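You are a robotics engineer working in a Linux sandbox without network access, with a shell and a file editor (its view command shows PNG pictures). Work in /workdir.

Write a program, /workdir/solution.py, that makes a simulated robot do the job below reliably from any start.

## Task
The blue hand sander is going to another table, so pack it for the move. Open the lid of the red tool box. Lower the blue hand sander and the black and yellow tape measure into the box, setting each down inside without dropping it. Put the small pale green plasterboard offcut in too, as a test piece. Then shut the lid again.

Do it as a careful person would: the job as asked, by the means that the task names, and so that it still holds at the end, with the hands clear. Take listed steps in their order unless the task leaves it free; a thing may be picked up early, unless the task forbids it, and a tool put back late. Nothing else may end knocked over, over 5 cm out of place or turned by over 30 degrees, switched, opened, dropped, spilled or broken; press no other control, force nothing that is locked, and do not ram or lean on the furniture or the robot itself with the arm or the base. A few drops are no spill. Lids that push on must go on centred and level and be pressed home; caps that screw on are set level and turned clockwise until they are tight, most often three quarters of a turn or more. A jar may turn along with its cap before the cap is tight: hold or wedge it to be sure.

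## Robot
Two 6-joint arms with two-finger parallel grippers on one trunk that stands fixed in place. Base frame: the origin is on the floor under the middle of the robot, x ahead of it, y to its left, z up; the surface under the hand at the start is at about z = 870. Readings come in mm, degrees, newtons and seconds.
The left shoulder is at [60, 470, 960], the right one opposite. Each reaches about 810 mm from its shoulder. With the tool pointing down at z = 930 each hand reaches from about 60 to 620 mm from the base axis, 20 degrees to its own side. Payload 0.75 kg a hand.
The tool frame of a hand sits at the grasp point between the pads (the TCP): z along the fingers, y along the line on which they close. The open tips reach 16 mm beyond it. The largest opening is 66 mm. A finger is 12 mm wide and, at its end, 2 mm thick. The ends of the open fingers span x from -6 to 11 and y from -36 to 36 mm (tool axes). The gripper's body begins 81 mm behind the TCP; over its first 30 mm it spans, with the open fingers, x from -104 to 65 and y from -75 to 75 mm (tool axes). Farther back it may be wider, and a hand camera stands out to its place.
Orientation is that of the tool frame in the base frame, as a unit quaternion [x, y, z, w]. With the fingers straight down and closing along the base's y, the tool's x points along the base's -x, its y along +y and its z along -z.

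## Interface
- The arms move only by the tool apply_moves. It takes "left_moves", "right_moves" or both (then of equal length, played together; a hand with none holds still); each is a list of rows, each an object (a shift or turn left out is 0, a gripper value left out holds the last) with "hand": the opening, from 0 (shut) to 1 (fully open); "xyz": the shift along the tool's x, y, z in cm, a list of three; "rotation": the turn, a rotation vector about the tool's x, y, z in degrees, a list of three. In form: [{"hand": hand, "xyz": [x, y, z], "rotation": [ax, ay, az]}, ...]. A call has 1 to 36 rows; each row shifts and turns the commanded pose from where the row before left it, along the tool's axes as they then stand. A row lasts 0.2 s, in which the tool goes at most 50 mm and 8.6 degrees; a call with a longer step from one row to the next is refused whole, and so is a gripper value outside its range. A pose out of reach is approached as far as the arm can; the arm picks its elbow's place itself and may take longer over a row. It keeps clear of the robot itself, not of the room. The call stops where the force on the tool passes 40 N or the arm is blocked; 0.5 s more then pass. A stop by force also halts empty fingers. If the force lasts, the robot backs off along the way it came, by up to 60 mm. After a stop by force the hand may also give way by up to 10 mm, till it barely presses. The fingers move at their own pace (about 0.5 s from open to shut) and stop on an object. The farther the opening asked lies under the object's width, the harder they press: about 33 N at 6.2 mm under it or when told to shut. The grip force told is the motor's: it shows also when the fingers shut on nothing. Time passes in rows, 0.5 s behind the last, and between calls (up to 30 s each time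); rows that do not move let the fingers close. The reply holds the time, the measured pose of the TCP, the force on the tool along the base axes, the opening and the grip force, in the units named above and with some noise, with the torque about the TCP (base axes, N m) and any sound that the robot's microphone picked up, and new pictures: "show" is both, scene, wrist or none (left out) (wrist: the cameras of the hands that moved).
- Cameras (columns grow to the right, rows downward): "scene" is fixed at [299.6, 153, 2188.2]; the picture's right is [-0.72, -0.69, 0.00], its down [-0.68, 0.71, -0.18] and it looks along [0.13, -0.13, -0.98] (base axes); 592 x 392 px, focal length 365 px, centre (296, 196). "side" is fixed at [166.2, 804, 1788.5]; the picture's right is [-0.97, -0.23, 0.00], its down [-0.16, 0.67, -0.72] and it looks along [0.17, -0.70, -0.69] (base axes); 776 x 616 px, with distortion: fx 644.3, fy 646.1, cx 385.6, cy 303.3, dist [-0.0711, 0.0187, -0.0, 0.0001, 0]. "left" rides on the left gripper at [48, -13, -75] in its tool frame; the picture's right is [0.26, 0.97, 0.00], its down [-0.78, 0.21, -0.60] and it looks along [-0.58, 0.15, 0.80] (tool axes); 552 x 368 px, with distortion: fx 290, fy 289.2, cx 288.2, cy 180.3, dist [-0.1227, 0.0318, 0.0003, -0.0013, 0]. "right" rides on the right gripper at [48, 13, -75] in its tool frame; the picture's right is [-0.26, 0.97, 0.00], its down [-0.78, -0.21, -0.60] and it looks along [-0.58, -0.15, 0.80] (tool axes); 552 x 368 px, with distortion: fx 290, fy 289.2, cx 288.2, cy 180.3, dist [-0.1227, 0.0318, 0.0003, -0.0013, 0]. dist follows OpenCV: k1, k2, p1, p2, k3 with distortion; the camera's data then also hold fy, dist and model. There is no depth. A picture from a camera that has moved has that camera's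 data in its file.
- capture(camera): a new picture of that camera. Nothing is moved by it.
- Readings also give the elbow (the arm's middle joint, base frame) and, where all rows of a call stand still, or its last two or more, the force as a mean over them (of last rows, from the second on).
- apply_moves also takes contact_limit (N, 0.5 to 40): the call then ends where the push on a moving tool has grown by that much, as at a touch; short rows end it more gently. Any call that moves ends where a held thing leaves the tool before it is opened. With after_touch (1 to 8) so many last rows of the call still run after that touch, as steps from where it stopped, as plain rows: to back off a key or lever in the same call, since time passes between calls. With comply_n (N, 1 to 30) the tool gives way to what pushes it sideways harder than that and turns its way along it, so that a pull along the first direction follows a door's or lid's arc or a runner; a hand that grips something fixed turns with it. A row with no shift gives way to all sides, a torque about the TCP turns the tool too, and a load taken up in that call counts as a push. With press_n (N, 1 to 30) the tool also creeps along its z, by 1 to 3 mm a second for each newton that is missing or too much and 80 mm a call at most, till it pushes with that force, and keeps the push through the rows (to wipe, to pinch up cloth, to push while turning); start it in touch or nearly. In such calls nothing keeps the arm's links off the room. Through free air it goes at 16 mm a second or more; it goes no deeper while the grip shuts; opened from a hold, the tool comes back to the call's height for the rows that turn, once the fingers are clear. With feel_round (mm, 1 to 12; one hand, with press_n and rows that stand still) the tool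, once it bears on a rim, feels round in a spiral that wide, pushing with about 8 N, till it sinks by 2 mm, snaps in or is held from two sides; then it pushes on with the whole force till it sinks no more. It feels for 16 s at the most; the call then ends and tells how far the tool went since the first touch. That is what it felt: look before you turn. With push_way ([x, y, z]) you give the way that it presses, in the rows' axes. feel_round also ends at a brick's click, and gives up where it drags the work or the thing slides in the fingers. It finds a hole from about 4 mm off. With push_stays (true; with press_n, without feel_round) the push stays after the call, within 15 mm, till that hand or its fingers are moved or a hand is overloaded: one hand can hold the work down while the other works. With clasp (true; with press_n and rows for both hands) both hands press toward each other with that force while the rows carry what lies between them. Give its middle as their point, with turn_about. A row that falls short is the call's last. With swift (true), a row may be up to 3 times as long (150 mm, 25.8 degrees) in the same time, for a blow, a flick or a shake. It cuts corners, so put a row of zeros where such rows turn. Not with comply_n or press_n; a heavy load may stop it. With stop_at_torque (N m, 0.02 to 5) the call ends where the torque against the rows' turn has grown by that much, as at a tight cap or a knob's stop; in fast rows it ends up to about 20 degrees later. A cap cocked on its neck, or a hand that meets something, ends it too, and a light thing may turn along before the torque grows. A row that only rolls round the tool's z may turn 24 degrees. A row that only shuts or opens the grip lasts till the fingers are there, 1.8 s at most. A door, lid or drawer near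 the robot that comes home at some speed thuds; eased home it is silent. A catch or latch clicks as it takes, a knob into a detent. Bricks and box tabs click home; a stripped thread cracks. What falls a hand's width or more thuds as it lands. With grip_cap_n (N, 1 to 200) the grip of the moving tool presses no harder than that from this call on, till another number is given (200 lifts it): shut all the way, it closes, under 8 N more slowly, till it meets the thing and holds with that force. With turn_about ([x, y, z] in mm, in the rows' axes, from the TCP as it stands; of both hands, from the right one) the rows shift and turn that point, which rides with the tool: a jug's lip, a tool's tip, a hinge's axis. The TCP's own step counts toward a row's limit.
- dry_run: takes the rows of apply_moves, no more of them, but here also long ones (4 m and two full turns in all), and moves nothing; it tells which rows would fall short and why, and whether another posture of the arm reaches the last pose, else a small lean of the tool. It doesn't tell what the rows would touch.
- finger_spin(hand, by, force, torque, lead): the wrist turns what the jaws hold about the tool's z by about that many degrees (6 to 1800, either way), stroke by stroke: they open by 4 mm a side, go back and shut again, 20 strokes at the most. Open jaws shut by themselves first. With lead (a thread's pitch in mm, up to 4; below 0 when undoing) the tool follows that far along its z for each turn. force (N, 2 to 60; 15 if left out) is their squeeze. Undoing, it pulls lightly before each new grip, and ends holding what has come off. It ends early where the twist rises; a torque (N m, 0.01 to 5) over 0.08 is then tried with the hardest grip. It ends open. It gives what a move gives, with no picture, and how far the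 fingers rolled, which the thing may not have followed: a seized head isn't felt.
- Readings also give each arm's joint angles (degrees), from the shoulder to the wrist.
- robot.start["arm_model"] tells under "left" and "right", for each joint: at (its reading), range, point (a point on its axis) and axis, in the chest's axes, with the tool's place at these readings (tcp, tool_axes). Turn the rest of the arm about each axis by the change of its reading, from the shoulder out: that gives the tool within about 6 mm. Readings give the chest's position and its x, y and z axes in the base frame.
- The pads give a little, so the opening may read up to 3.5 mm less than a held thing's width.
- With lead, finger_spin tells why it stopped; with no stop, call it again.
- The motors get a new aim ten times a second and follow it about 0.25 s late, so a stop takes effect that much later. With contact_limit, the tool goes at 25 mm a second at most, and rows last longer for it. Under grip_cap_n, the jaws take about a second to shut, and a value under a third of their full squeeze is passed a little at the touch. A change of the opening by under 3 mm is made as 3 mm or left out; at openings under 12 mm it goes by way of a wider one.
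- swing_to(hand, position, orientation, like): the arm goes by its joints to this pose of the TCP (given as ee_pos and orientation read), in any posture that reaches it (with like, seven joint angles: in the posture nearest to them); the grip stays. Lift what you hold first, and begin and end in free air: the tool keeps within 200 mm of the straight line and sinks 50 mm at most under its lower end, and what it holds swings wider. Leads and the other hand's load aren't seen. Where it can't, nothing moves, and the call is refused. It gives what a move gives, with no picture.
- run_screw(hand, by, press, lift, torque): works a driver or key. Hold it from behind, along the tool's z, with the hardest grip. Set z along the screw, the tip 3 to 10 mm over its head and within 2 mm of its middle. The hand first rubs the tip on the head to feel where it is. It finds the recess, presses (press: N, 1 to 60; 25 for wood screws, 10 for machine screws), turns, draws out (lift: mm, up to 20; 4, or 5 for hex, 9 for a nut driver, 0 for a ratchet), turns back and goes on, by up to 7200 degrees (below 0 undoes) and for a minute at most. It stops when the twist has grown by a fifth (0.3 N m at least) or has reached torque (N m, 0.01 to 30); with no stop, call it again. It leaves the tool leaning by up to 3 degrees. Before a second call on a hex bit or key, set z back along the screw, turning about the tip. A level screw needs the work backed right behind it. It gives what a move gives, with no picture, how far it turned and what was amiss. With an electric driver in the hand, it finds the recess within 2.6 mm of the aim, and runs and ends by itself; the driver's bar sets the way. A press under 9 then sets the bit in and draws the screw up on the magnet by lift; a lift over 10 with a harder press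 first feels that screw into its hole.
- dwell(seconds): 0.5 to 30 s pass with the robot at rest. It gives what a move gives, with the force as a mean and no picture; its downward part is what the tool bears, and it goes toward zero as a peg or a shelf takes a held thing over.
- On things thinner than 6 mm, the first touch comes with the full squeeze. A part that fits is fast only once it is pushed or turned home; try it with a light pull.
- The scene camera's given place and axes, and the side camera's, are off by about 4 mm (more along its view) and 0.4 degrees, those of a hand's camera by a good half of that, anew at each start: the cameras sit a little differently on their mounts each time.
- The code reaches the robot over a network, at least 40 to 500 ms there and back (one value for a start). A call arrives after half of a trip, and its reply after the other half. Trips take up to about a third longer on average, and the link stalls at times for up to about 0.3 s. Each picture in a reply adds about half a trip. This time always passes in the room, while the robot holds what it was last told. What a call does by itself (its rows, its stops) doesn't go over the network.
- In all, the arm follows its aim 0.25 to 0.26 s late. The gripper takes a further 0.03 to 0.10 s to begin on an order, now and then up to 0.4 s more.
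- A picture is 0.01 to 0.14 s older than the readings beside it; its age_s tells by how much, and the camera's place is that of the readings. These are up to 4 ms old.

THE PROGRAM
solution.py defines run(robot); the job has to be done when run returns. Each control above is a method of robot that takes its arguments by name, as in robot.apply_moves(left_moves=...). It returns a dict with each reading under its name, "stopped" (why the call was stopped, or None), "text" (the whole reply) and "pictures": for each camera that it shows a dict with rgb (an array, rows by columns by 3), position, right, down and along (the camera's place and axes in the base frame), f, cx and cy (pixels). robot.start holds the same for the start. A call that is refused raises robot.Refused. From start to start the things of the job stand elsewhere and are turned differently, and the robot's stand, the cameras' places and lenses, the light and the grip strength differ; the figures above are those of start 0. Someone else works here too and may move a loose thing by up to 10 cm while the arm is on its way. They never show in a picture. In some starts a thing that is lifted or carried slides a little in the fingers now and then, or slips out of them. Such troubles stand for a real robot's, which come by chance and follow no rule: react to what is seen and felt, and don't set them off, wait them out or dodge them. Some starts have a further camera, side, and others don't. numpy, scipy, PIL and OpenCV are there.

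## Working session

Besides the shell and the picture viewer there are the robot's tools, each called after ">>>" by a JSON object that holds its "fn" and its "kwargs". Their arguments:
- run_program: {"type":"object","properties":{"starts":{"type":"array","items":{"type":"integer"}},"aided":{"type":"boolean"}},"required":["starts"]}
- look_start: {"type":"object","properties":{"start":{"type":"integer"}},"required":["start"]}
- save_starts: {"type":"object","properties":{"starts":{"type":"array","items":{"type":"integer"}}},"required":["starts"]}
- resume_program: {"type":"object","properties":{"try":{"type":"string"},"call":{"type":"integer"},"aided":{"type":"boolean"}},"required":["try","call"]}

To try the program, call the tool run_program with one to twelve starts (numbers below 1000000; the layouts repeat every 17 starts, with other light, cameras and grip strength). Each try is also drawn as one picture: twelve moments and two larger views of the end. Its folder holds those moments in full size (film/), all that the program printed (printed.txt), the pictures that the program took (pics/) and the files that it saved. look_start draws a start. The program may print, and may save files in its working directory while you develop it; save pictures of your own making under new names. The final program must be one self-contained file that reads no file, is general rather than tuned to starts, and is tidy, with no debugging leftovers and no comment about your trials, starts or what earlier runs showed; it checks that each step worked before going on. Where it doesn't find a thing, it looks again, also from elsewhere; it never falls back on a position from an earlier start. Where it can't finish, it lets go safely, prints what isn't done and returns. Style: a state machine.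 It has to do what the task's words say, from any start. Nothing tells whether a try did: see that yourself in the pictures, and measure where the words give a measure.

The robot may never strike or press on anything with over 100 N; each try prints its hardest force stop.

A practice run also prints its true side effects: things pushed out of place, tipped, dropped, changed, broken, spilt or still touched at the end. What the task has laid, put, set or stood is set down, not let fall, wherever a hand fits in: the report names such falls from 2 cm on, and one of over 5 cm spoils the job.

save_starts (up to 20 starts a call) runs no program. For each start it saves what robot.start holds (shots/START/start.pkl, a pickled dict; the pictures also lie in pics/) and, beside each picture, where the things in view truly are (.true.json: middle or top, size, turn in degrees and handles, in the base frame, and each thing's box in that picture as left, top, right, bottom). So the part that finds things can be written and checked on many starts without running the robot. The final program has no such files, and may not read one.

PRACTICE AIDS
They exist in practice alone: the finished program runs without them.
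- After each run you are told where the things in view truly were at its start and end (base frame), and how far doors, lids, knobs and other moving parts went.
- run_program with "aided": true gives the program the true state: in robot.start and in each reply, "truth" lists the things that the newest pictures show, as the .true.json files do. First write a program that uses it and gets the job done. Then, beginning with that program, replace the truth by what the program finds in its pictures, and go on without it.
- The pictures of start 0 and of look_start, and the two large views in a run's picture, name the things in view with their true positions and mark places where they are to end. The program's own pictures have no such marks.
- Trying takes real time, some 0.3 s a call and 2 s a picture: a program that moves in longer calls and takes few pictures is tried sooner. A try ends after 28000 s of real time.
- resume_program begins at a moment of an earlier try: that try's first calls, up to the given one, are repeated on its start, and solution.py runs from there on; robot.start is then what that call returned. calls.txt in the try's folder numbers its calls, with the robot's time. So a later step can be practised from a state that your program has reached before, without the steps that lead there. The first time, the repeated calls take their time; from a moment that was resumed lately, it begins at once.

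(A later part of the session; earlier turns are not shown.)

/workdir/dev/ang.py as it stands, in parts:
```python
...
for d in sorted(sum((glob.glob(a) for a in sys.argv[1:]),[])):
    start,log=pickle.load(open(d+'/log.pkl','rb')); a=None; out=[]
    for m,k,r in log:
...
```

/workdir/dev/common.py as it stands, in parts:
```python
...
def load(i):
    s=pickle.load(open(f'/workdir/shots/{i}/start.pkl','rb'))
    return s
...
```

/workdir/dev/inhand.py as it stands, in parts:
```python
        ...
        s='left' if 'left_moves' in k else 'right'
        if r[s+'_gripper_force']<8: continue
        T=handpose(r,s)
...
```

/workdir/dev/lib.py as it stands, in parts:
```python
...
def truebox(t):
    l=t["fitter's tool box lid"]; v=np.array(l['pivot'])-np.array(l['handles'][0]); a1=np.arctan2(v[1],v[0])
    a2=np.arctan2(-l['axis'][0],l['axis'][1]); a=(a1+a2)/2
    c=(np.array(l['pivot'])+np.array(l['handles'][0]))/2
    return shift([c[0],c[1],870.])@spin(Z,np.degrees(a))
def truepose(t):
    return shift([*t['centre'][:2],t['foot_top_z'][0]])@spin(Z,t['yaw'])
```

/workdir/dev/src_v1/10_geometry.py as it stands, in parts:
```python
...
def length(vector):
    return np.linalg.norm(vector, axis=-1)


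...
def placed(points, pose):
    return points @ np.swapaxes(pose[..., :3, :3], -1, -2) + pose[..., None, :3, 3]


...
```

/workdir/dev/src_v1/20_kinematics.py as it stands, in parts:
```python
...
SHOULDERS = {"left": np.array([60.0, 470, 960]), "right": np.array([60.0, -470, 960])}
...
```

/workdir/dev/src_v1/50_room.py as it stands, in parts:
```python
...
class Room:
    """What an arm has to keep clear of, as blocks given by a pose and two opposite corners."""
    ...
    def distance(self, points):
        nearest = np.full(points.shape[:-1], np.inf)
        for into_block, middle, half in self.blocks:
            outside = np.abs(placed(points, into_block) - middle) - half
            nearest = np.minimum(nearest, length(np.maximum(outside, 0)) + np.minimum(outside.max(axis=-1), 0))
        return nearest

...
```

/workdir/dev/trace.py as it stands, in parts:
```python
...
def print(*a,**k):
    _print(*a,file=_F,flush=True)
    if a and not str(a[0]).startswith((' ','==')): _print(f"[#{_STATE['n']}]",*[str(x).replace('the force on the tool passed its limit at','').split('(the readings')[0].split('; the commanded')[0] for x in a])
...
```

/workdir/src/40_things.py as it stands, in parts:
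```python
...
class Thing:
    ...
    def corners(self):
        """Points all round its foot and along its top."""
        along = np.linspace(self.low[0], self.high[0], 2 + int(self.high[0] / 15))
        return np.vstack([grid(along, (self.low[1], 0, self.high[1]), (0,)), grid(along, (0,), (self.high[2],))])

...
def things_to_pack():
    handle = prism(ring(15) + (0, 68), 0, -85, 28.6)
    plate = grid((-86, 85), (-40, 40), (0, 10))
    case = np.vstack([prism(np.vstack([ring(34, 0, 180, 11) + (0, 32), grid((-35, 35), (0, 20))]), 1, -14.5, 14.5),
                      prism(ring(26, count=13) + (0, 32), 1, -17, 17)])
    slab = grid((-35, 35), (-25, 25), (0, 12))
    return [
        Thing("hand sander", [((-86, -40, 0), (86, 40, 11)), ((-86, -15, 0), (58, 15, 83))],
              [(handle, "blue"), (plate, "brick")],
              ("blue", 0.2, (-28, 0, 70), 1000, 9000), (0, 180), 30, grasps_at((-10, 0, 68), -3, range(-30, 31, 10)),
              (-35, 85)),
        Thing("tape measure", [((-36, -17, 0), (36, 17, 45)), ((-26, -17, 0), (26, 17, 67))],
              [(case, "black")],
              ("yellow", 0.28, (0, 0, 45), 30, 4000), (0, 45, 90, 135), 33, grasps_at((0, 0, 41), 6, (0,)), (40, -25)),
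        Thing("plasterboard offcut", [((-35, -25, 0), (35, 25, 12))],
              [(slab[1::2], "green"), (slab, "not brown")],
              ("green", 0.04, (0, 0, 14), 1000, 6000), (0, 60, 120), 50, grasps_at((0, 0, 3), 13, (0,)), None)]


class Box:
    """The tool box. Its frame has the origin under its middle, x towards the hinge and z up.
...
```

View /workdir/view/a.png

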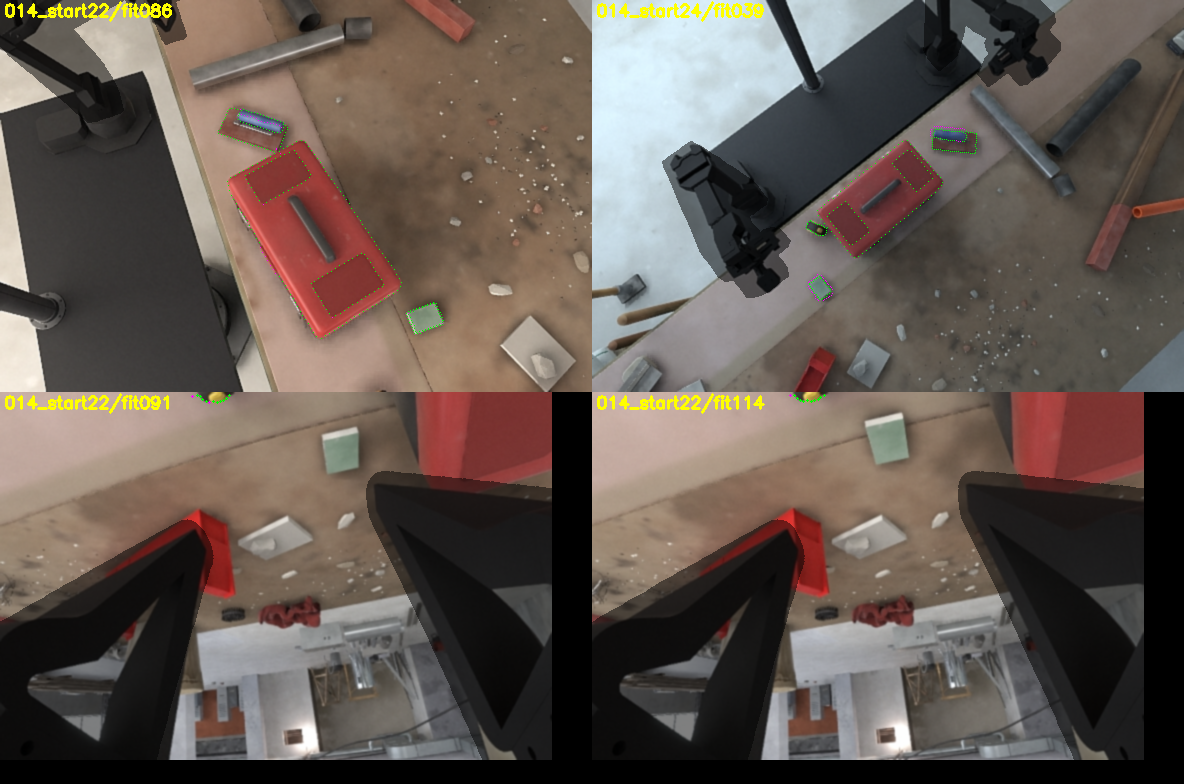

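```bash
cd /workdir/dev; cat > moved.py <<'E'
from lib import *
import pickle
np.set_printoptions(precision=0)
for d in sorted(sum((glob.glob(a) for a in sys.argv[1:]),[])):
    start,log=pickle.load(open(d+'/log.pkl','rb')); last={t['name']:t for t in start['truth']}; n=0; st=''; ev={}
    for m,k,r in log:
        if m=='state': st=k; continue
        n+=1; tr={t['name']:t for t in r.get('truth',[]) if not(t['name']=='plasterboard offcut' and t['centre'][0]>800)}
        for nm,t in tr.items():
            if 'lid' in nm or nm not in last: continue
            dd=np.subtract(t['centre'],last[nm]['centre'])
            held=any(r.get(s+'_gripper_force',0)>5 and length(np.subtract(r[s+'_ee_pos'],t['centre']))<100 for s in SHOULDERS)
            if length(dd[:2])>(14 if nm not in ev or n-ev[nm][-1][0]>4 else 2) and not held and st!='drag' and abs(dd[2])<6: ev.setdefault(nm,[]).append((n,st,last[nm],t,dict(last)))
        last.update(tr)
    for nm,e in ev.items():
        a,b=e[0][2],e[-1][3]; box=Box(truebox(e[-1][4]),0)
        th=[t for t in things_to_pack() if t.name==nm]
        gap=Room(box,[]).distance(placed(th[0].corners(),truepose(b))).min() if th else 0
        print(d[-11:],nm[-7:],[(x[0],x[1]) for x in e],a['centre'][:2],'->',b['centre'][:2],'yaw',a['yaw'],b['yaw'],f'gap to box {gap:.0f}')
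E
python3 moved.py '../runs/01[1-4]_start*' | sed "s/'//g;s/\.0//g"
```

```text
/011_start1 r crumb [(33, raise_lid), (47, prop_lid), (53, swing_open), (55, swing_open), (60, approach), (77, set_down), (87, set_down), (92, approach)] [924, -150] -> [809, -50] yaw 50 -40 gap to box 0
/011_start1 r flake [(53, swing_open), (91, approach)] [1050, -250] -> [940, -541] yaw -90 44 gap to box 0
/011_start2 r crumb [(20, prop_lid), (22, prop_lid), (27, prop_lid), (55, set_down), (75, pick), (78, pick), (83, set_down), (93, set_down), (97, approach), (120, carry), (141, take_open_lid), (144, take_open_lid), (146, take_open_lid), (151, ease_shut)] [809, -100] -> [809, -100] yaw -40 -40 gap to box 0
/011_start2 r flake [(97, approach), (120, carry)] [831, -291] -> [831, -291] yaw 153 153 gap to box 0
/011_start3 r crumb [(33, raise_lid), (39, raise_lid), (47, prop_lid), (53, swing_open), (55, swing_open), (60, approach), (102, carry), (104, set_down), (106, set_down), (113, set_down), (117, approach), (143, carry), (166, take_open_lid), (174, ease_shut), (178, ease_shut), (189, ease_shut)] [894, 2] -> [670, 333] yaw 0 10 gap to box 0
/011_start3 r flake [(53, swing_open), (117, approach), (143, carry)] [1040, -460] -> [831, -291] yaw 111 153 gap to box 0
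/011_start4 r flake [(12, pick), (14, pick), (30, carry), (31, carry), (41, set_down), (42, set_down)] [1050, -350] -> [831, -341] yaw -90 153 gap to box 0
/011_start4 r crumb [(17, pick), (28, pick), (55, raise_lid), (64, prop_lid), (65, prop_lid), (66, prop_lid), (121, carry), (125, set_down), (133, set_down), (180, take_open_lid), (191, ease_shut)] [1018, -192] -> [809, -150] yaw 60 -40 gap to box 0
/011_start5 r crumb [(31, approach), (33, approach), (52, approach), (104, raise_lid), (114, prop_lid), (148, set_down), (159, set_down), (175, carry), (177, set_down), (179, set_down), (189, set_down), (193, approach), (215, carry), (233, take_open_lid), (252, ease_shut)] [970, -28] -> [809, -150] yaw -90 -40 gap to box 0
/011_start5 r flake [(33, approach), (52, approach), (78, approach), (165, pick), (197, pick), (215, carry)] [1040, -510] -> [831, -341] yaw 111 153 gap to box 0
/011_start6 r crumb [(8, approach), (9, approach), (16, pick), (19, pick), (21, pick), (22, pick), (36, pick), (37, pick), (56, raise_lid), (60, raise_lid), (62, raise_lid), (67, raise_lid), (74, prop_lid), (75, prop_lid), (80, swing_open), (82, swing_open), (101, set_down), (110, set_down), (130, carry), (132, set_down), (141, set_down), (173, carry), (191, take_open_lid), (194, take_open_lid), (196, take_open_lid), (201, ease_shut), (206, ease_shut), (208, ease_shut), (217, ease_shut), (218, ease_shut)] [670, 283] -> [670, 283] yaw 10 10 gap to box 0
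/011_start6 r flake [(9, approach), (11, approach), (16, pick), (22, pick), (36, pick), (37, pick), (39, carry)] [831, -341] -> [831, -341] yaw 153 153 gap to box 0
/011_start7  offcut [(8, approach), (23, survey), (114, approach)] [650, -468] -> [787, -495] yaw 27 -70 gap to box 267
/011_start7 r crumb [(33, raise_lid), (39, prop_lid), (40, prop_lid), (41, prop_lid), (45, prop_lid), (46, prop_lid), (53, swing_open), (55, swing_open), (73, set_down), (83, set_down), (98, carry), (100, set_down), (110, set_down), (114, approach), (117, pick), (137, carry), (154, take_open_lid), (157, take_open_lid), (159, take_open_lid), (165, ease_shut), (168, ease_shut), (169, ease_shut), (186, survey)] [968, -192] -> [620, 283] yaw 60 10 gap to box 0
/011_start7 r flake [(100, set_down), (114, approach), (138, set_down)] [1000, -350] -> [781, -341] yaw -90 153 gap to box 0
/011_start8 r crumb [(20, pick), (21, pick), (32, pick), (82, swing_open), (84, swing_open), (88, approach), (136, carry), (140, set_down), (151, set_down), (206, take_open_lid), (217, ease_shut)] [924, -150] -> [809, -50] yaw 50 -40 gap to box 0
/011_start8  offcut [(53, survey)] [522, -975] -> [401, -545] yaw -102 148 gap to box 295
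/011_start8 r flake [(82, swing_open)] [1050, -250] -> [831, -241] yaw -90 153 gap to box 0
/012_start1 r flake [(27, approach), (31, pick), (37, pick), (57, approach), (107, swing_open), (189, approach), (214, set_down)] [1050, -250] -> [831, -241] yaw -90 153 gap to box 0
/012_start1 r crumb [(27, approach), (31, pick), (59, approach), (82, raise_lid), (98, prop_lid), (107, swing_open), (109, swing_open), (113, approach), (140, set_down), (152, set_down), (169, carry), (170, carry), (173, set_down), (185, set_down), (191, pick), (212, carry), (234, take_open_lid), (236, take_open_lid), (238, take_open_lid), (244, lower_lid), (246, lower_lid), (251, lower_lid), (260, recover)] [924, -150] -> [809, -50] yaw 50 -40 gap to box 0
/012_start1  sander [(113, approach), (114, approach), (115, recover)] [462, 420] -> [376, 437] yaw 142 141 gap to box 214
012_start10 r crumb [(28, raise_lid), (109, set_down), (112, set_down), (125, approach), (174, take_open_lid), (178, take_open_lid), (180, take_open_lid)] [974, -250] -> [720, 283] yaw 50 10 gap to box 0
012_start10 r flake [(125, approach)] [990, -641] -> [881, -341] yaw 44 153 gap to box 0
012_start11 r crumb [(15, raise_lid), (17, raise_lid), (25, prop_lid), (30, prop_lid), (35, swing_open), (36, swing_open), (37, swing_open), (56, set_down), (68, set_down), (85, carry), (88, set_down), (89, set_down), (100, set_down), (105, approach), (109, pick), (126, pick), (127, carry), (170, carry), (194, take_open_lid), (198, take_open_lid), (200, take_open_lid), (207, lower_lid), (214, ease_shut), (220, ease_shut), (221, ease_shut)] [620, 283] -> [620, 283] yaw 10 10 gap to box 0
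012_start11  offcut [(105, approach), (144, survey), (146, approach)] [644, -341] -> [787, -495] yaw -130 -70 gap to box 272
012_start11 r flake [(105, approach), (115, pick), (128, carry)] [781, -341] -> [781, -341] yaw 153 153 gap to box 0
012_start12 r crumb [(14, pick), (54, raise_lid), (59, raise_lid), (69, prop_lid), (78, swing_open), (80, swing_open), (84, approach), (124, carry), (129, set_down), (134, set_down), (140, set_down), (194, take_open_lid), (202, lower_lid), (207, lower_lid), (213, ease_shut)] [924, -150] -> [670, 383] yaw 50 10 gap to box 0
012_start12 r flake [(15, pick), (16, pick), (28, pick), (78, swing_open)] [940, -541] -> [831, -241] yaw 44 153 gap to box 0
012_start12  offcut [(47, survey), (144, approach)] [522, -975] -> [522, -975] yaw -102 -102 gap to box 875
012_start13 r flake [(12, pick), (161, approach), (163, pick), (169, pick)] [1040, -510] -> [831, -341] yaw 111 153 gap to box 0
012_start13 r crumb [(15, pick), (74, prop_lid), (161, approach), (172, carry), (175, set_down), (187, set_down), (231, take_open_lid)] [1018, -192] -> [670, 283] yaw 60 10 gap to box 0
012_start14 r crumb [(49, raise_lid), (127, approach), (139, set_down), (153, set_down), (199, take_open_lid)] [809, -150] -> [670, 283] yaw -40 10 gap to box 0
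012_start14  sander [(83, pick)] [476, 326] -> [384, 311] yaw -92 -94 gap to box 126
012_start14 r flake [(127, approach)] [1050, -350] -> [831, -341] yaw -90 153 gap to box 0
012_start15 r crumb [(82, carry), (86, set_down), (98, set_down), (103, approach), (112, pick), (113, pick), (132, set_down), (148, take_open_lid)] [670, 333] -> [670, 333] yaw 10 10 gap to box 0
012_start15 r flake [(107, pick), (109, pick)] [831, -291] -> [831, -291] yaw 153 153 gap to box 0
012_start16 r crumb [(32, raise_lid), (61, raise_lid), (62, raise_lid), (66, prop_lid), (75, prop_lid), (133, carry), (134, carry), (139, set_down), (152, set_down), (156, approach), (183, carry), (207, take_open_lid), (217, lower_lid), (227, ease_shut), (232, ease_shut), (233, ease_shut)] [974, -300] -> [720, 233] yaw 50 10 gap to box 0
012_start16 r flake [(156, approach), (158, pick), (162, pick), (163, pick)] [990, -691] -> [990, -691] yaw 44 44 gap to box 0
/012_start9  offcut [(8, approach), (45, survey), (144, approach), (156, survey), (158, approach)] [598, -311] -> [787, -495] yaw 77 -70 gap to box 176
/012_start9 r flake [(10, approach), (15, pick), (17, pick), (31, carry), (124, carry), (144, approach), (158, approach)] [890, -641] -> [781, -341] yaw 44 153 gap to box 0
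/012_start9 r crumb [(15, pick), (31, carry), (48, raise_lid), (56, raise_lid), (69, prop_lid), (75, swing_open), (77, swing_open), (81, approach), (94, set_down), (110, set_down), (124, carry), (128, set_down), (140, set_down), (144, approach), (154, recover), (204, take_open_lid), (207, take_open_lid), (209, take_open_lid), (215, lower_lid), (228, ease_shut)] [968, -192] -> [620, 283] yaw 60 10 gap to box 0
013_start17 r crumb [(17, raise_lid), (18, raise_lid), (19, raise_lid), (29, prop_lid), (37, swing_open), (40, swing_open), (62, set_down), (69, set_down), (82, carry), (105, approach), (129, set_down), (148, take_open_lid), (151, take_open_lid), (156, take_open_lid), (168, lower_lid), (180, ease_shut)] [720, 333] -> [720, 333] yaw 10 10 gap to box 0
013_start18 r flake [(28, approach), (35, pick), (38, pick), (57, approach), (59, pick), (62, pick), (63, pick), (85, carry)] [1050, -250] -> [831, -241] yaw -90 153 gap to box 0
013_start18 r crumb [(57, approach), (59, pick), (100, set_down), (109, raise_lid), (112, raise_lid), (113, raise_lid), (135, swing_open), (139, swing_open), (141, swing_open), (145, approach), (162, set_down), (174, set_down), (190, carry), (195, set_down), (210, set_down), (217, pick), (234, carry), (259, take_open_lid), (260, take_open_lid), (262, take_open_lid), (263, take_open_lid), (272, lower_lid), (274, lower_lid), (276, lower_lid), (291, ease_shut), (292, ease_shut)] [924, -150] -> [670, 383] yaw 50 10 gap to box 0
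013_start19 r crumb [(29, prop_lid), (30, prop_lid), (34, prop_lid), (45, swing_open), (46, swing_open), (47, swing_open), (67, set_down), (92, pick), (94, pick), (103, set_down), (114, set_down), (118, approach), (134, carry), (156, take_open_lid), (159, take_open_lid), (161, take_open_lid), (172, lower_lid)] [809, -100] -> [809, -100] yaw -40 -40 gap to box 0
013_start19 r flake [(118, approach), (122, pick), (123, pick), (140, set_down)] [831, -291] -> [831, -291] yaw 153 153 gap to box 0
013_start20 r crumb [(32, raise_lid), (40, raise_lid), (47, prop_lid), (51, swing_open), (56, swing_open), (58, swing_open), (62, approach), (101, carry), (104, carry), (107, set_down), (117, set_down), (121, approach), (140, carry), (165, take_open_lid), (167, take_open_lid), (176, lower_lid), (180, lower_lid), (186, ease_shut)] [894, 2] -> [670, 333] yaw 0 10 gap to box 0
013_start20 r flake [(54, swing_open), (121, approach), (145, set_down)] [1040, -460] -> [831, -291] yaw 111 153 gap to box 0
013_start30 r crumb [(66, prop_lid), (121, approach), (135, carry), (139, set_down), (176, set_down), (193, take_open_lid)] [894, -48] -> [670, 283] yaw 0 10 gap to box 0
013_start30 r flake [(121, approach), (123, pick), (125, pick), (130, pick), (131, pick)] [940, -641] -> [831, -341] yaw 44 153 gap to box 0
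013_start33 r crumb [(33, raise_lid), (61, raise_lid), (135, raise_lid), (137, raise_lid), (152, ease_shut), (153, ease_shut), (161, raise_lid), (163, raise_lid), (178, ease_shut), (179, ease_shut), (187, raise_lid), (189, raise_lid), (198, raise_lid), (201, ease_shut), (207, ease_shut), (208, ease_shut), (212, approach), (302, raise_lid), (305, raise_lid), (308, raise_lid), (316, raise_lid), (320, ease_shut), (325, ease_shut), (326, ease_shut), (334, raise_lid), (337, raise_lid), (345, raise_lid), (349, ease_shut), (355, ease_shut), (357, ease_shut), (365, raise_lid), (368, raise_lid), (371, raise_lid), (372, raise_lid), (376, raise_lid), (377, ease_shut), (382, ease_shut), (384, ease_shut)] [974, -300] -> [720, 233] yaw 50 10 gap to box 0
013_start33 r flake [(212, approach), (216, pick), (218, pick), (220, pick), (233, carry)] [990, -691] -> [881, -391] yaw 44 153 gap to box 0
013_start33  offcut [(251, pick), (252, pick)] [503, -586] -> [538, -648] yaw 29 29 gap to box 340
014_start21 r flake [(10, approach), (12, pick), (15, pick), (32, carry)] [940, -641] -> [831, -341] yaw 44 153 gap to box 0
014_start21 r crumb [(21, pick), (30, pick), (56, raise_lid), (70, prop_lid), (144, carry), (152, set_down), (162, set_down), (206, take_open_lid), (221, lower_lid)] [1018, -192] -> [809, -150] yaw 60 -40 gap to box 0
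014_start21  sander [(88, approach), (89, approach)] [391, 339] -> [376, 252] yaw -21 -22 gap to box 167
014_start22 r flake [(26, approach), (46, approach), (62, approach), (92, approach), (93, approach), (217, approach), (252, approach), (275, carry)] [1040, -510] -> [831, -341] yaw 111 153 gap to box 0
014_start22 r crumb [(26, approach), (46, approach), (62, approach), (88, survey), (92, approach), (93, approach), (107, survey), (111, survey), (119, raise_lid), (135, prop_lid), (138, prop_lid), (139, prop_lid), (229, set_down), (232, set_down), (252, approach), (295, take_open_lid), (313, lower_lid), (315, lower_lid), (320, ease_shut)] [970, -28] -> [809, -150] yaw -90 -40 gap to box 0
014_start22  sander [(159, approach), (160, approach), (161, recover)] [417, 277] -> [446, 343] yaw 139 145 gap to box 231
014_start23 r crumb [(8, approach), (10, approach), (27, raise_lid), (30, raise_lid), (33, raise_lid), (43, prop_lid), (49, prop_lid), (57, swing_open), (59, swing_open), (77, set_down), (92, set_down), (105, carry), (109, set_down), (111, set_down), (119, set_down), (123, approach), (140, carry), (163, take_open_lid), (165, take_open_lid), (166, take_open_lid), (168, take_open_lid), (178, lower_lid), (185, ease_shut), (194, ease_shut), (195, ease_shut)] [670, 283] -> [670, 283] yaw 10 10 gap to box 0
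014_start23 r flake [(10, approach), (96, approach), (123, approach), (141, carry)] [1050, -350] -> [831, -341] yaw -90 153 gap to box 0
014_start24  offcut [(8, approach), (38, survey), (41, approach), (74, survey), (147, approach), (182, survey), (185, approach), (219, survey), (221, approach), (232, survey), (234, approach), (265, survey), (268, approach), (302, survey), (304, approach), (335, survey), (338, approach), (371, survey), (373, approach), (405, survey), (408, approach), (447, survey), (449, approach), (483, survey), (486, approach), (522, survey), (524, approach), (556, survey), (559, approach), (594, survey), (596, approach), (627, survey), (630, approach), (666, survey), (668, approach), (704, survey)] [650, -468] -> [473, -470] yaw 27 0 gap to box 236
014_start24 r crumb [(10, pick), (25, carry), (93, prop_lid), (96, prop_lid), (99, prop_lid), (109, swing_open), (111, swing_open), (131, set_down)] [759, -150] -> [759, -150] yaw -40 -40 gap to box 0
014_start24 r flake [(25, carry)] [1000, -350] -> [781, -341] yaw -90 153 gap to box 0
014_start25 r crumb [(13, pick), (22, pick), (69, swing_open), (70, swing_open), (75, approach), (118, carry), (184, take_open_lid), (186, take_open_lid)] [924, -150] -> [809, -50] yaw 50 -40 gap to box 0
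014_start25 r flake [(24, carry), (67, swing_open), (139, approach), (158, carry)] [1050, -250] -> [831, -241] yaw -90 153 gap to box 0
014_start25  offcut [(37, survey), (139, approach)] [522, -975] -> [522, -975] yaw -102 -102 gap to box 831
014_start26  offcut [(9, approach), (39, survey), (149, approach), (160, survey), (162, approach)] [598, -311] -> [787, -495] yaw 77 -70 gap to box 180
014_start26 r flake [(13, pick), (26, pick), (131, set_down)] [890, -641] -> [781, -341] yaw 44 153 gap to box 0
014_start26 r crumb [(17, pick), (43, raise_lid), (51, raise_lid), (64, prop_lid), (72, swing_open), (73, swing_open), (76, swing_open), (81, approach), (101, set_down), (112, set_down), (127, carry), (140, set_down), (145, set_down), (206, take_open_lid), (211, take_open_lid), (212, take_open_lid), (222, lower_lid), (235, ease_shut)] [968, -192] -> [620, 283] yaw 60 10 gap to box 0
014_start27 r crumb [(28, raise_lid), (106, carry), (111, set_down), (124, set_down), (128, approach), (174, take_open_lid), (179, take_open_lid), (180, take_open_lid)] [974, -250] -> [720, 283] yaw 50 10 gap to box 0
014_start27 r flake [(128, approach)] [990, -641] -> [881, -341] yaw 44 153 gap to box 0
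014_start28 r crumb [(13, raise_lid), (16, raise_lid), (27, prop_lid), (31, prop_lid), (40, swing_open), (41, swing_open), (42, swing_open), (61, set_down), (73, set_down), (87, carry), (90, set_down), (92, set_down), (104, set_down), (109, approach), (113, pick), (116, pick), (119, pick), (120, pick), (130, carry), (184, take_open_lid), (188, take_open_lid), (190, take_open_lid), (200, lower_lid), (207, ease_shut)] [620, 283] -> [620, 283] yaw 10 10 gap to box 0
014_start28  offcut [(109, approach), (143, survey), (145, approach)] [644, -341] -> [787, -495] yaw -130 -70 gap to box 276
014_start28 r flake [(109, approach), (119, pick), (130, carry)] [781, -341] -> [781, -341] yaw 153 153 gap to box 0
014_start29 r flake [(13, pick), (26, pick), (27, carry), (74, swing_open)] [940, -541] -> [831, -241] yaw 44 153 gap to box 0
014_start29 r crumb [(13, pick), (26, pick), (51, raise_lid), (61, raise_lid), (67, prop_lid), (74, swing_open), (82, approach), (121, carry), (128, set_down), (137, set_down), (141, set_down), (216, take_open_lid), (218, take_open_lid), (226, lower_lid), (231, lower_lid), (235, ease_shut)] [924, -150] -> [670, 383] yaw 50 10 gap to box 0
014_start29  offcut [(44, survey), (168, approach), (170, pick)] [522, -975] -> [383, -581] yaw -102 150 gap to box 472
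014_start31 r crumb [(44, raise_lid), (111, approach)] [809, -150] -> [809, -150] yaw -40 -40 gap to box 0
014_start31 r flake [(111, approach)] [1050, -350] -> [831, -341] yaw -90 153 gap to box 0
014_start31  offcut [(146, pick), (147, recover)] [394, -580] -> [407, -507] yaw 119 120 gap to box 333
014_start32 r crumb [(83, carry), (105, approach), (161, take_open_lid), (166, take_open_lid), (167, take_open_lid)] [670, 333] -> [670, 333] yaw 10 10 gap to box 0
014_start32 r flake [(106, approach), (108, pick)] [831, -291] -> [831, -291] yaw 153 153 gap to box 0
014_start32  offcut [(107, pick), (108, pick), (109, recover)] [592, -334] -> [571, -408] yaw -178 -171 gap to box 231
014_start33 r crumb [(33, raise_lid), (48, prop_lid), (106, carry), (107, carry), (112, set_down), (122, set_down), (126, approach), (145, carry), (164, take_open_lid), (179, lower_lid)] [974, -300] -> [859, -200] yaw 50 -40 gap to box 0
```

```bash
cd /workdir && wc -l src/*.py && cat src/10_geometry.py src/20_kinematics.py
```

```text
  101 src/10_geometry.py
   58 src/20_kinematics.py
  171 src/30_vision.py
  138 src/40_things.py
  188 src/50_room.py
  145 src/60_arm.py
  597 src/70_job.py
 1398 total
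"""Pack the hand sander, the tape measure and the plasterboard offcut into the red tool box.

The right hand raises the lid by its carrying handle, the left hand takes it by a side wall and
swings it open; shutting runs the other way round. Things are found by fitting their outlines in
the fixed cameras, and again in the hand's camera just before each grasp. Lengths are in mm,
angles in degrees, and poses are 4 x 4 matrices (or stacks of them) in the base frame.
"""
import itertools
import math

import cv2
import numpy as np
from scipy.spatial.transform import Rotation

# ---------------------------------------------------------------------------- geometry

X, Y, Z = np.eye(3)
inverse = np.linalg.inv


def length(vector):
    return np.linalg.norm(vector, axis=-1)


def unit(vector):
    return np.asarray(vector, float) / length(vector)[..., None]


def shift(vector):
    pose = np.tile(np.eye(4), np.shape(vector)[:-1] + (1, 1))
    pose[..., :3, 3] = vector
    return pose


def spin(axis, angle=1.0):
    """A turn by the rotation vector axis * angle."""
    vector = np.asarray(axis, float) * np.asarray(angle, float)[..., None]
    pose = shift(np.zeros_like(vector))
    turns = Rotation.from_rotvec(vector.reshape(-1, 3), degrees=True).as_matrix()
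    pose[..., :3, :3] = turns.reshape(vector.shape + (3,))
    return pose


def position(pose):
    return pose[..., :3, 3]


def rotation(pose):
    return Rotation.from_matrix(pose[..., :3, :3]).as_rotvec(degrees=True)


def heading(vector):
    return np.degrees(np.arctan2(vector[..., 1], vector[..., 0]))


def aimed(point, z, y):
    """The tool at a point, with its fingers along z, closing as nearly along y as they can."""
    z = unit(z)
    y = unit(y - z * (y @ z))
    pose = shift(point)
    pose[:3, :3] = np.column_stack([np.cross(y, z), y, z])
    return pose


def turned(pose, turn):
    """A pose turned about its own origin, in the axes of the base."""
    return shift(position(pose)) @ turn @ shift(-position(pose)) @ pose


def placed(points, pose):
    return points @ np.swapaxes(pose[..., :3, :3], -1, -2) + pose[..., None, :3, 3]


def between(a, b, step=20.0, turn=5.0):
    """Poses on the straight way from a (left out) to b."""
    way, twist = position(b) - position(a), rotation(inverse(a) @ b)
    count = max(1, math.ceil(max(length(way) / step, length(twist) / turn)))
    shares = np.arange(1, count + 1) / count
    return shift(way * shares[:, None]) @ a @ spin(twist, shares)


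def grid(*values):
    return np.array(list(itertools.product(*values)), float)


def ring(radius, start=0, end=360, count=25):
    angles = np.radians(np.linspace(start, end, count))
    return radius * np.column_stack([np.cos(angles), np.sin(angles)])


def prism(outline, axis, *levels):
    """Points of a flat outline, repeated at the given levels along one axis."""
    return np.vstack([np.insert(outline, axis, level, axis=1) for level in levels])


def rounded_rectangle(centre, half, radius):
    corners = ((1, 1), (-1, 1), (-1, -1), (1, -1))
    return np.vstack([centre + (np.array(half) - radius) * corner + ring(radius, 90 * k, 90 * k + 90, 5)
                      for k, corner in enumerate(corners)])


# ---------------------------------------------------------------------------- the arm's build

SHOULDERS = {"left": np.array([60.0, 470, 960]), "right": np.array([60.0, -470, 960])}
UPPER_ARM, FOREARM, HAND = 305.9, 300.0, 200.0
EASY_REACH, FULL_REACH = 584.0, 598.0
LOWEST_JOINTS = np.array([-165, -85, 0, -165, 14, -160])
HIGHEST_JOINTS = np.array([165, 75, 155, 165, 120, 160])
OPEN_GAP = 66.0


def wrist_of(tool):
    return position(tool) - HAND * tool[..., :3, 2]


def joints_of(shoulder, tool):
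    """Azimuth, lean of the upper arm, bend of the elbow and the three wrist angles."""
    wrist = wrist_of(tool) - shoulder
    bend = np.arccos(np.clip((length(wrist) ** 2 - UPPER_ARM ** 2 - FOREARM ** 2) / (2 * UPPER_ARM * FOREARM), -1, 1))
    lean = (np.arctan2(length(wrist[..., :2]), wrist[..., 2])
            - np.arctan2(FOREARM * np.sin(bend), UPPER_ARM + FOREARM * np.cos(bend)))
    azimuth, lean, bend = heading(wrist), np.degrees(lean), np.degrees(bend)
    rest = spin(Y, -lean - bend) @ spin(Z, -azimuth) @ tool
    return np.stack([azimuth, lean, bend, heading(rest[..., :3, 2]),
                     np.degrees(np.arccos(np.clip(rest[..., 2, 2], -1, 1))),
                     heading(rest[..., 2, :3] * (-1, 1, 1))], axis=-1)


def elbow_of(shoulder, joints):
    return shift(shoulder) @ spin(Z, joints[..., 0]) @ spin(Y, joints[..., 1]) @ shift(UPPER_ARM * Z)


def tool_of(shoulder, joints):
    wrist = elbow_of(shoulder, joints) @ spin(Y, joints[..., 2]) @ shift(FOREARM * Z)
    return wrist @ spin(Z, joints[..., 3]) @ spin(Y, joints[..., 4]) @ spin(Z, joints[..., 5]) @ shift(HAND * Z)


def slack(shoulder, tool):
    """How far inside its range of easy postures the arm is; below 0 the pose is out of reach."""
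    joints = joints_of(shoulder, tool)
    room = np.minimum(joints - LOWEST_JOINTS, HIGHEST_JOINTS - joints).min(axis=-1)
    return np.minimum(room, EASY_REACH + 1 - length(wrist_of(tool) - shoulder))


def leaned(shoulder, tool, reach=EASY_REACH):
    """The pose, with the tool leaned about its grasp point as far as it takes to reach it."""
    back, to_shoulder = -tool[..., :3, 2], shoulder - position(tool)
    far = length(to_shoulder)
    allowed = np.arccos(np.clip((far ** 2 + HAND ** 2 - reach ** 2) / (2 * HAND * far), -1, 1))
    angle = np.arccos(np.clip(np.sum(back * to_shoulder, axis=-1) / far, -1, 1))
    return turned(tool, spin(unit(np.cross(back, to_shoulder) + 1e-9), np.degrees(np.maximum(angle - allowed, 0))))


def finger(gap, sign, depths):
    """Corners of a finger in the tool frame, at these depths behind its tip."""
    corners = np.vstack([grid((-2 - 0.1 * d, 8.4 + 0.22 * d), (0, 2 + 0.38 * d), (16 - d,)) for d in depths])
    return (corners + gap / 2 * Y) * (1, sign, 1)
```

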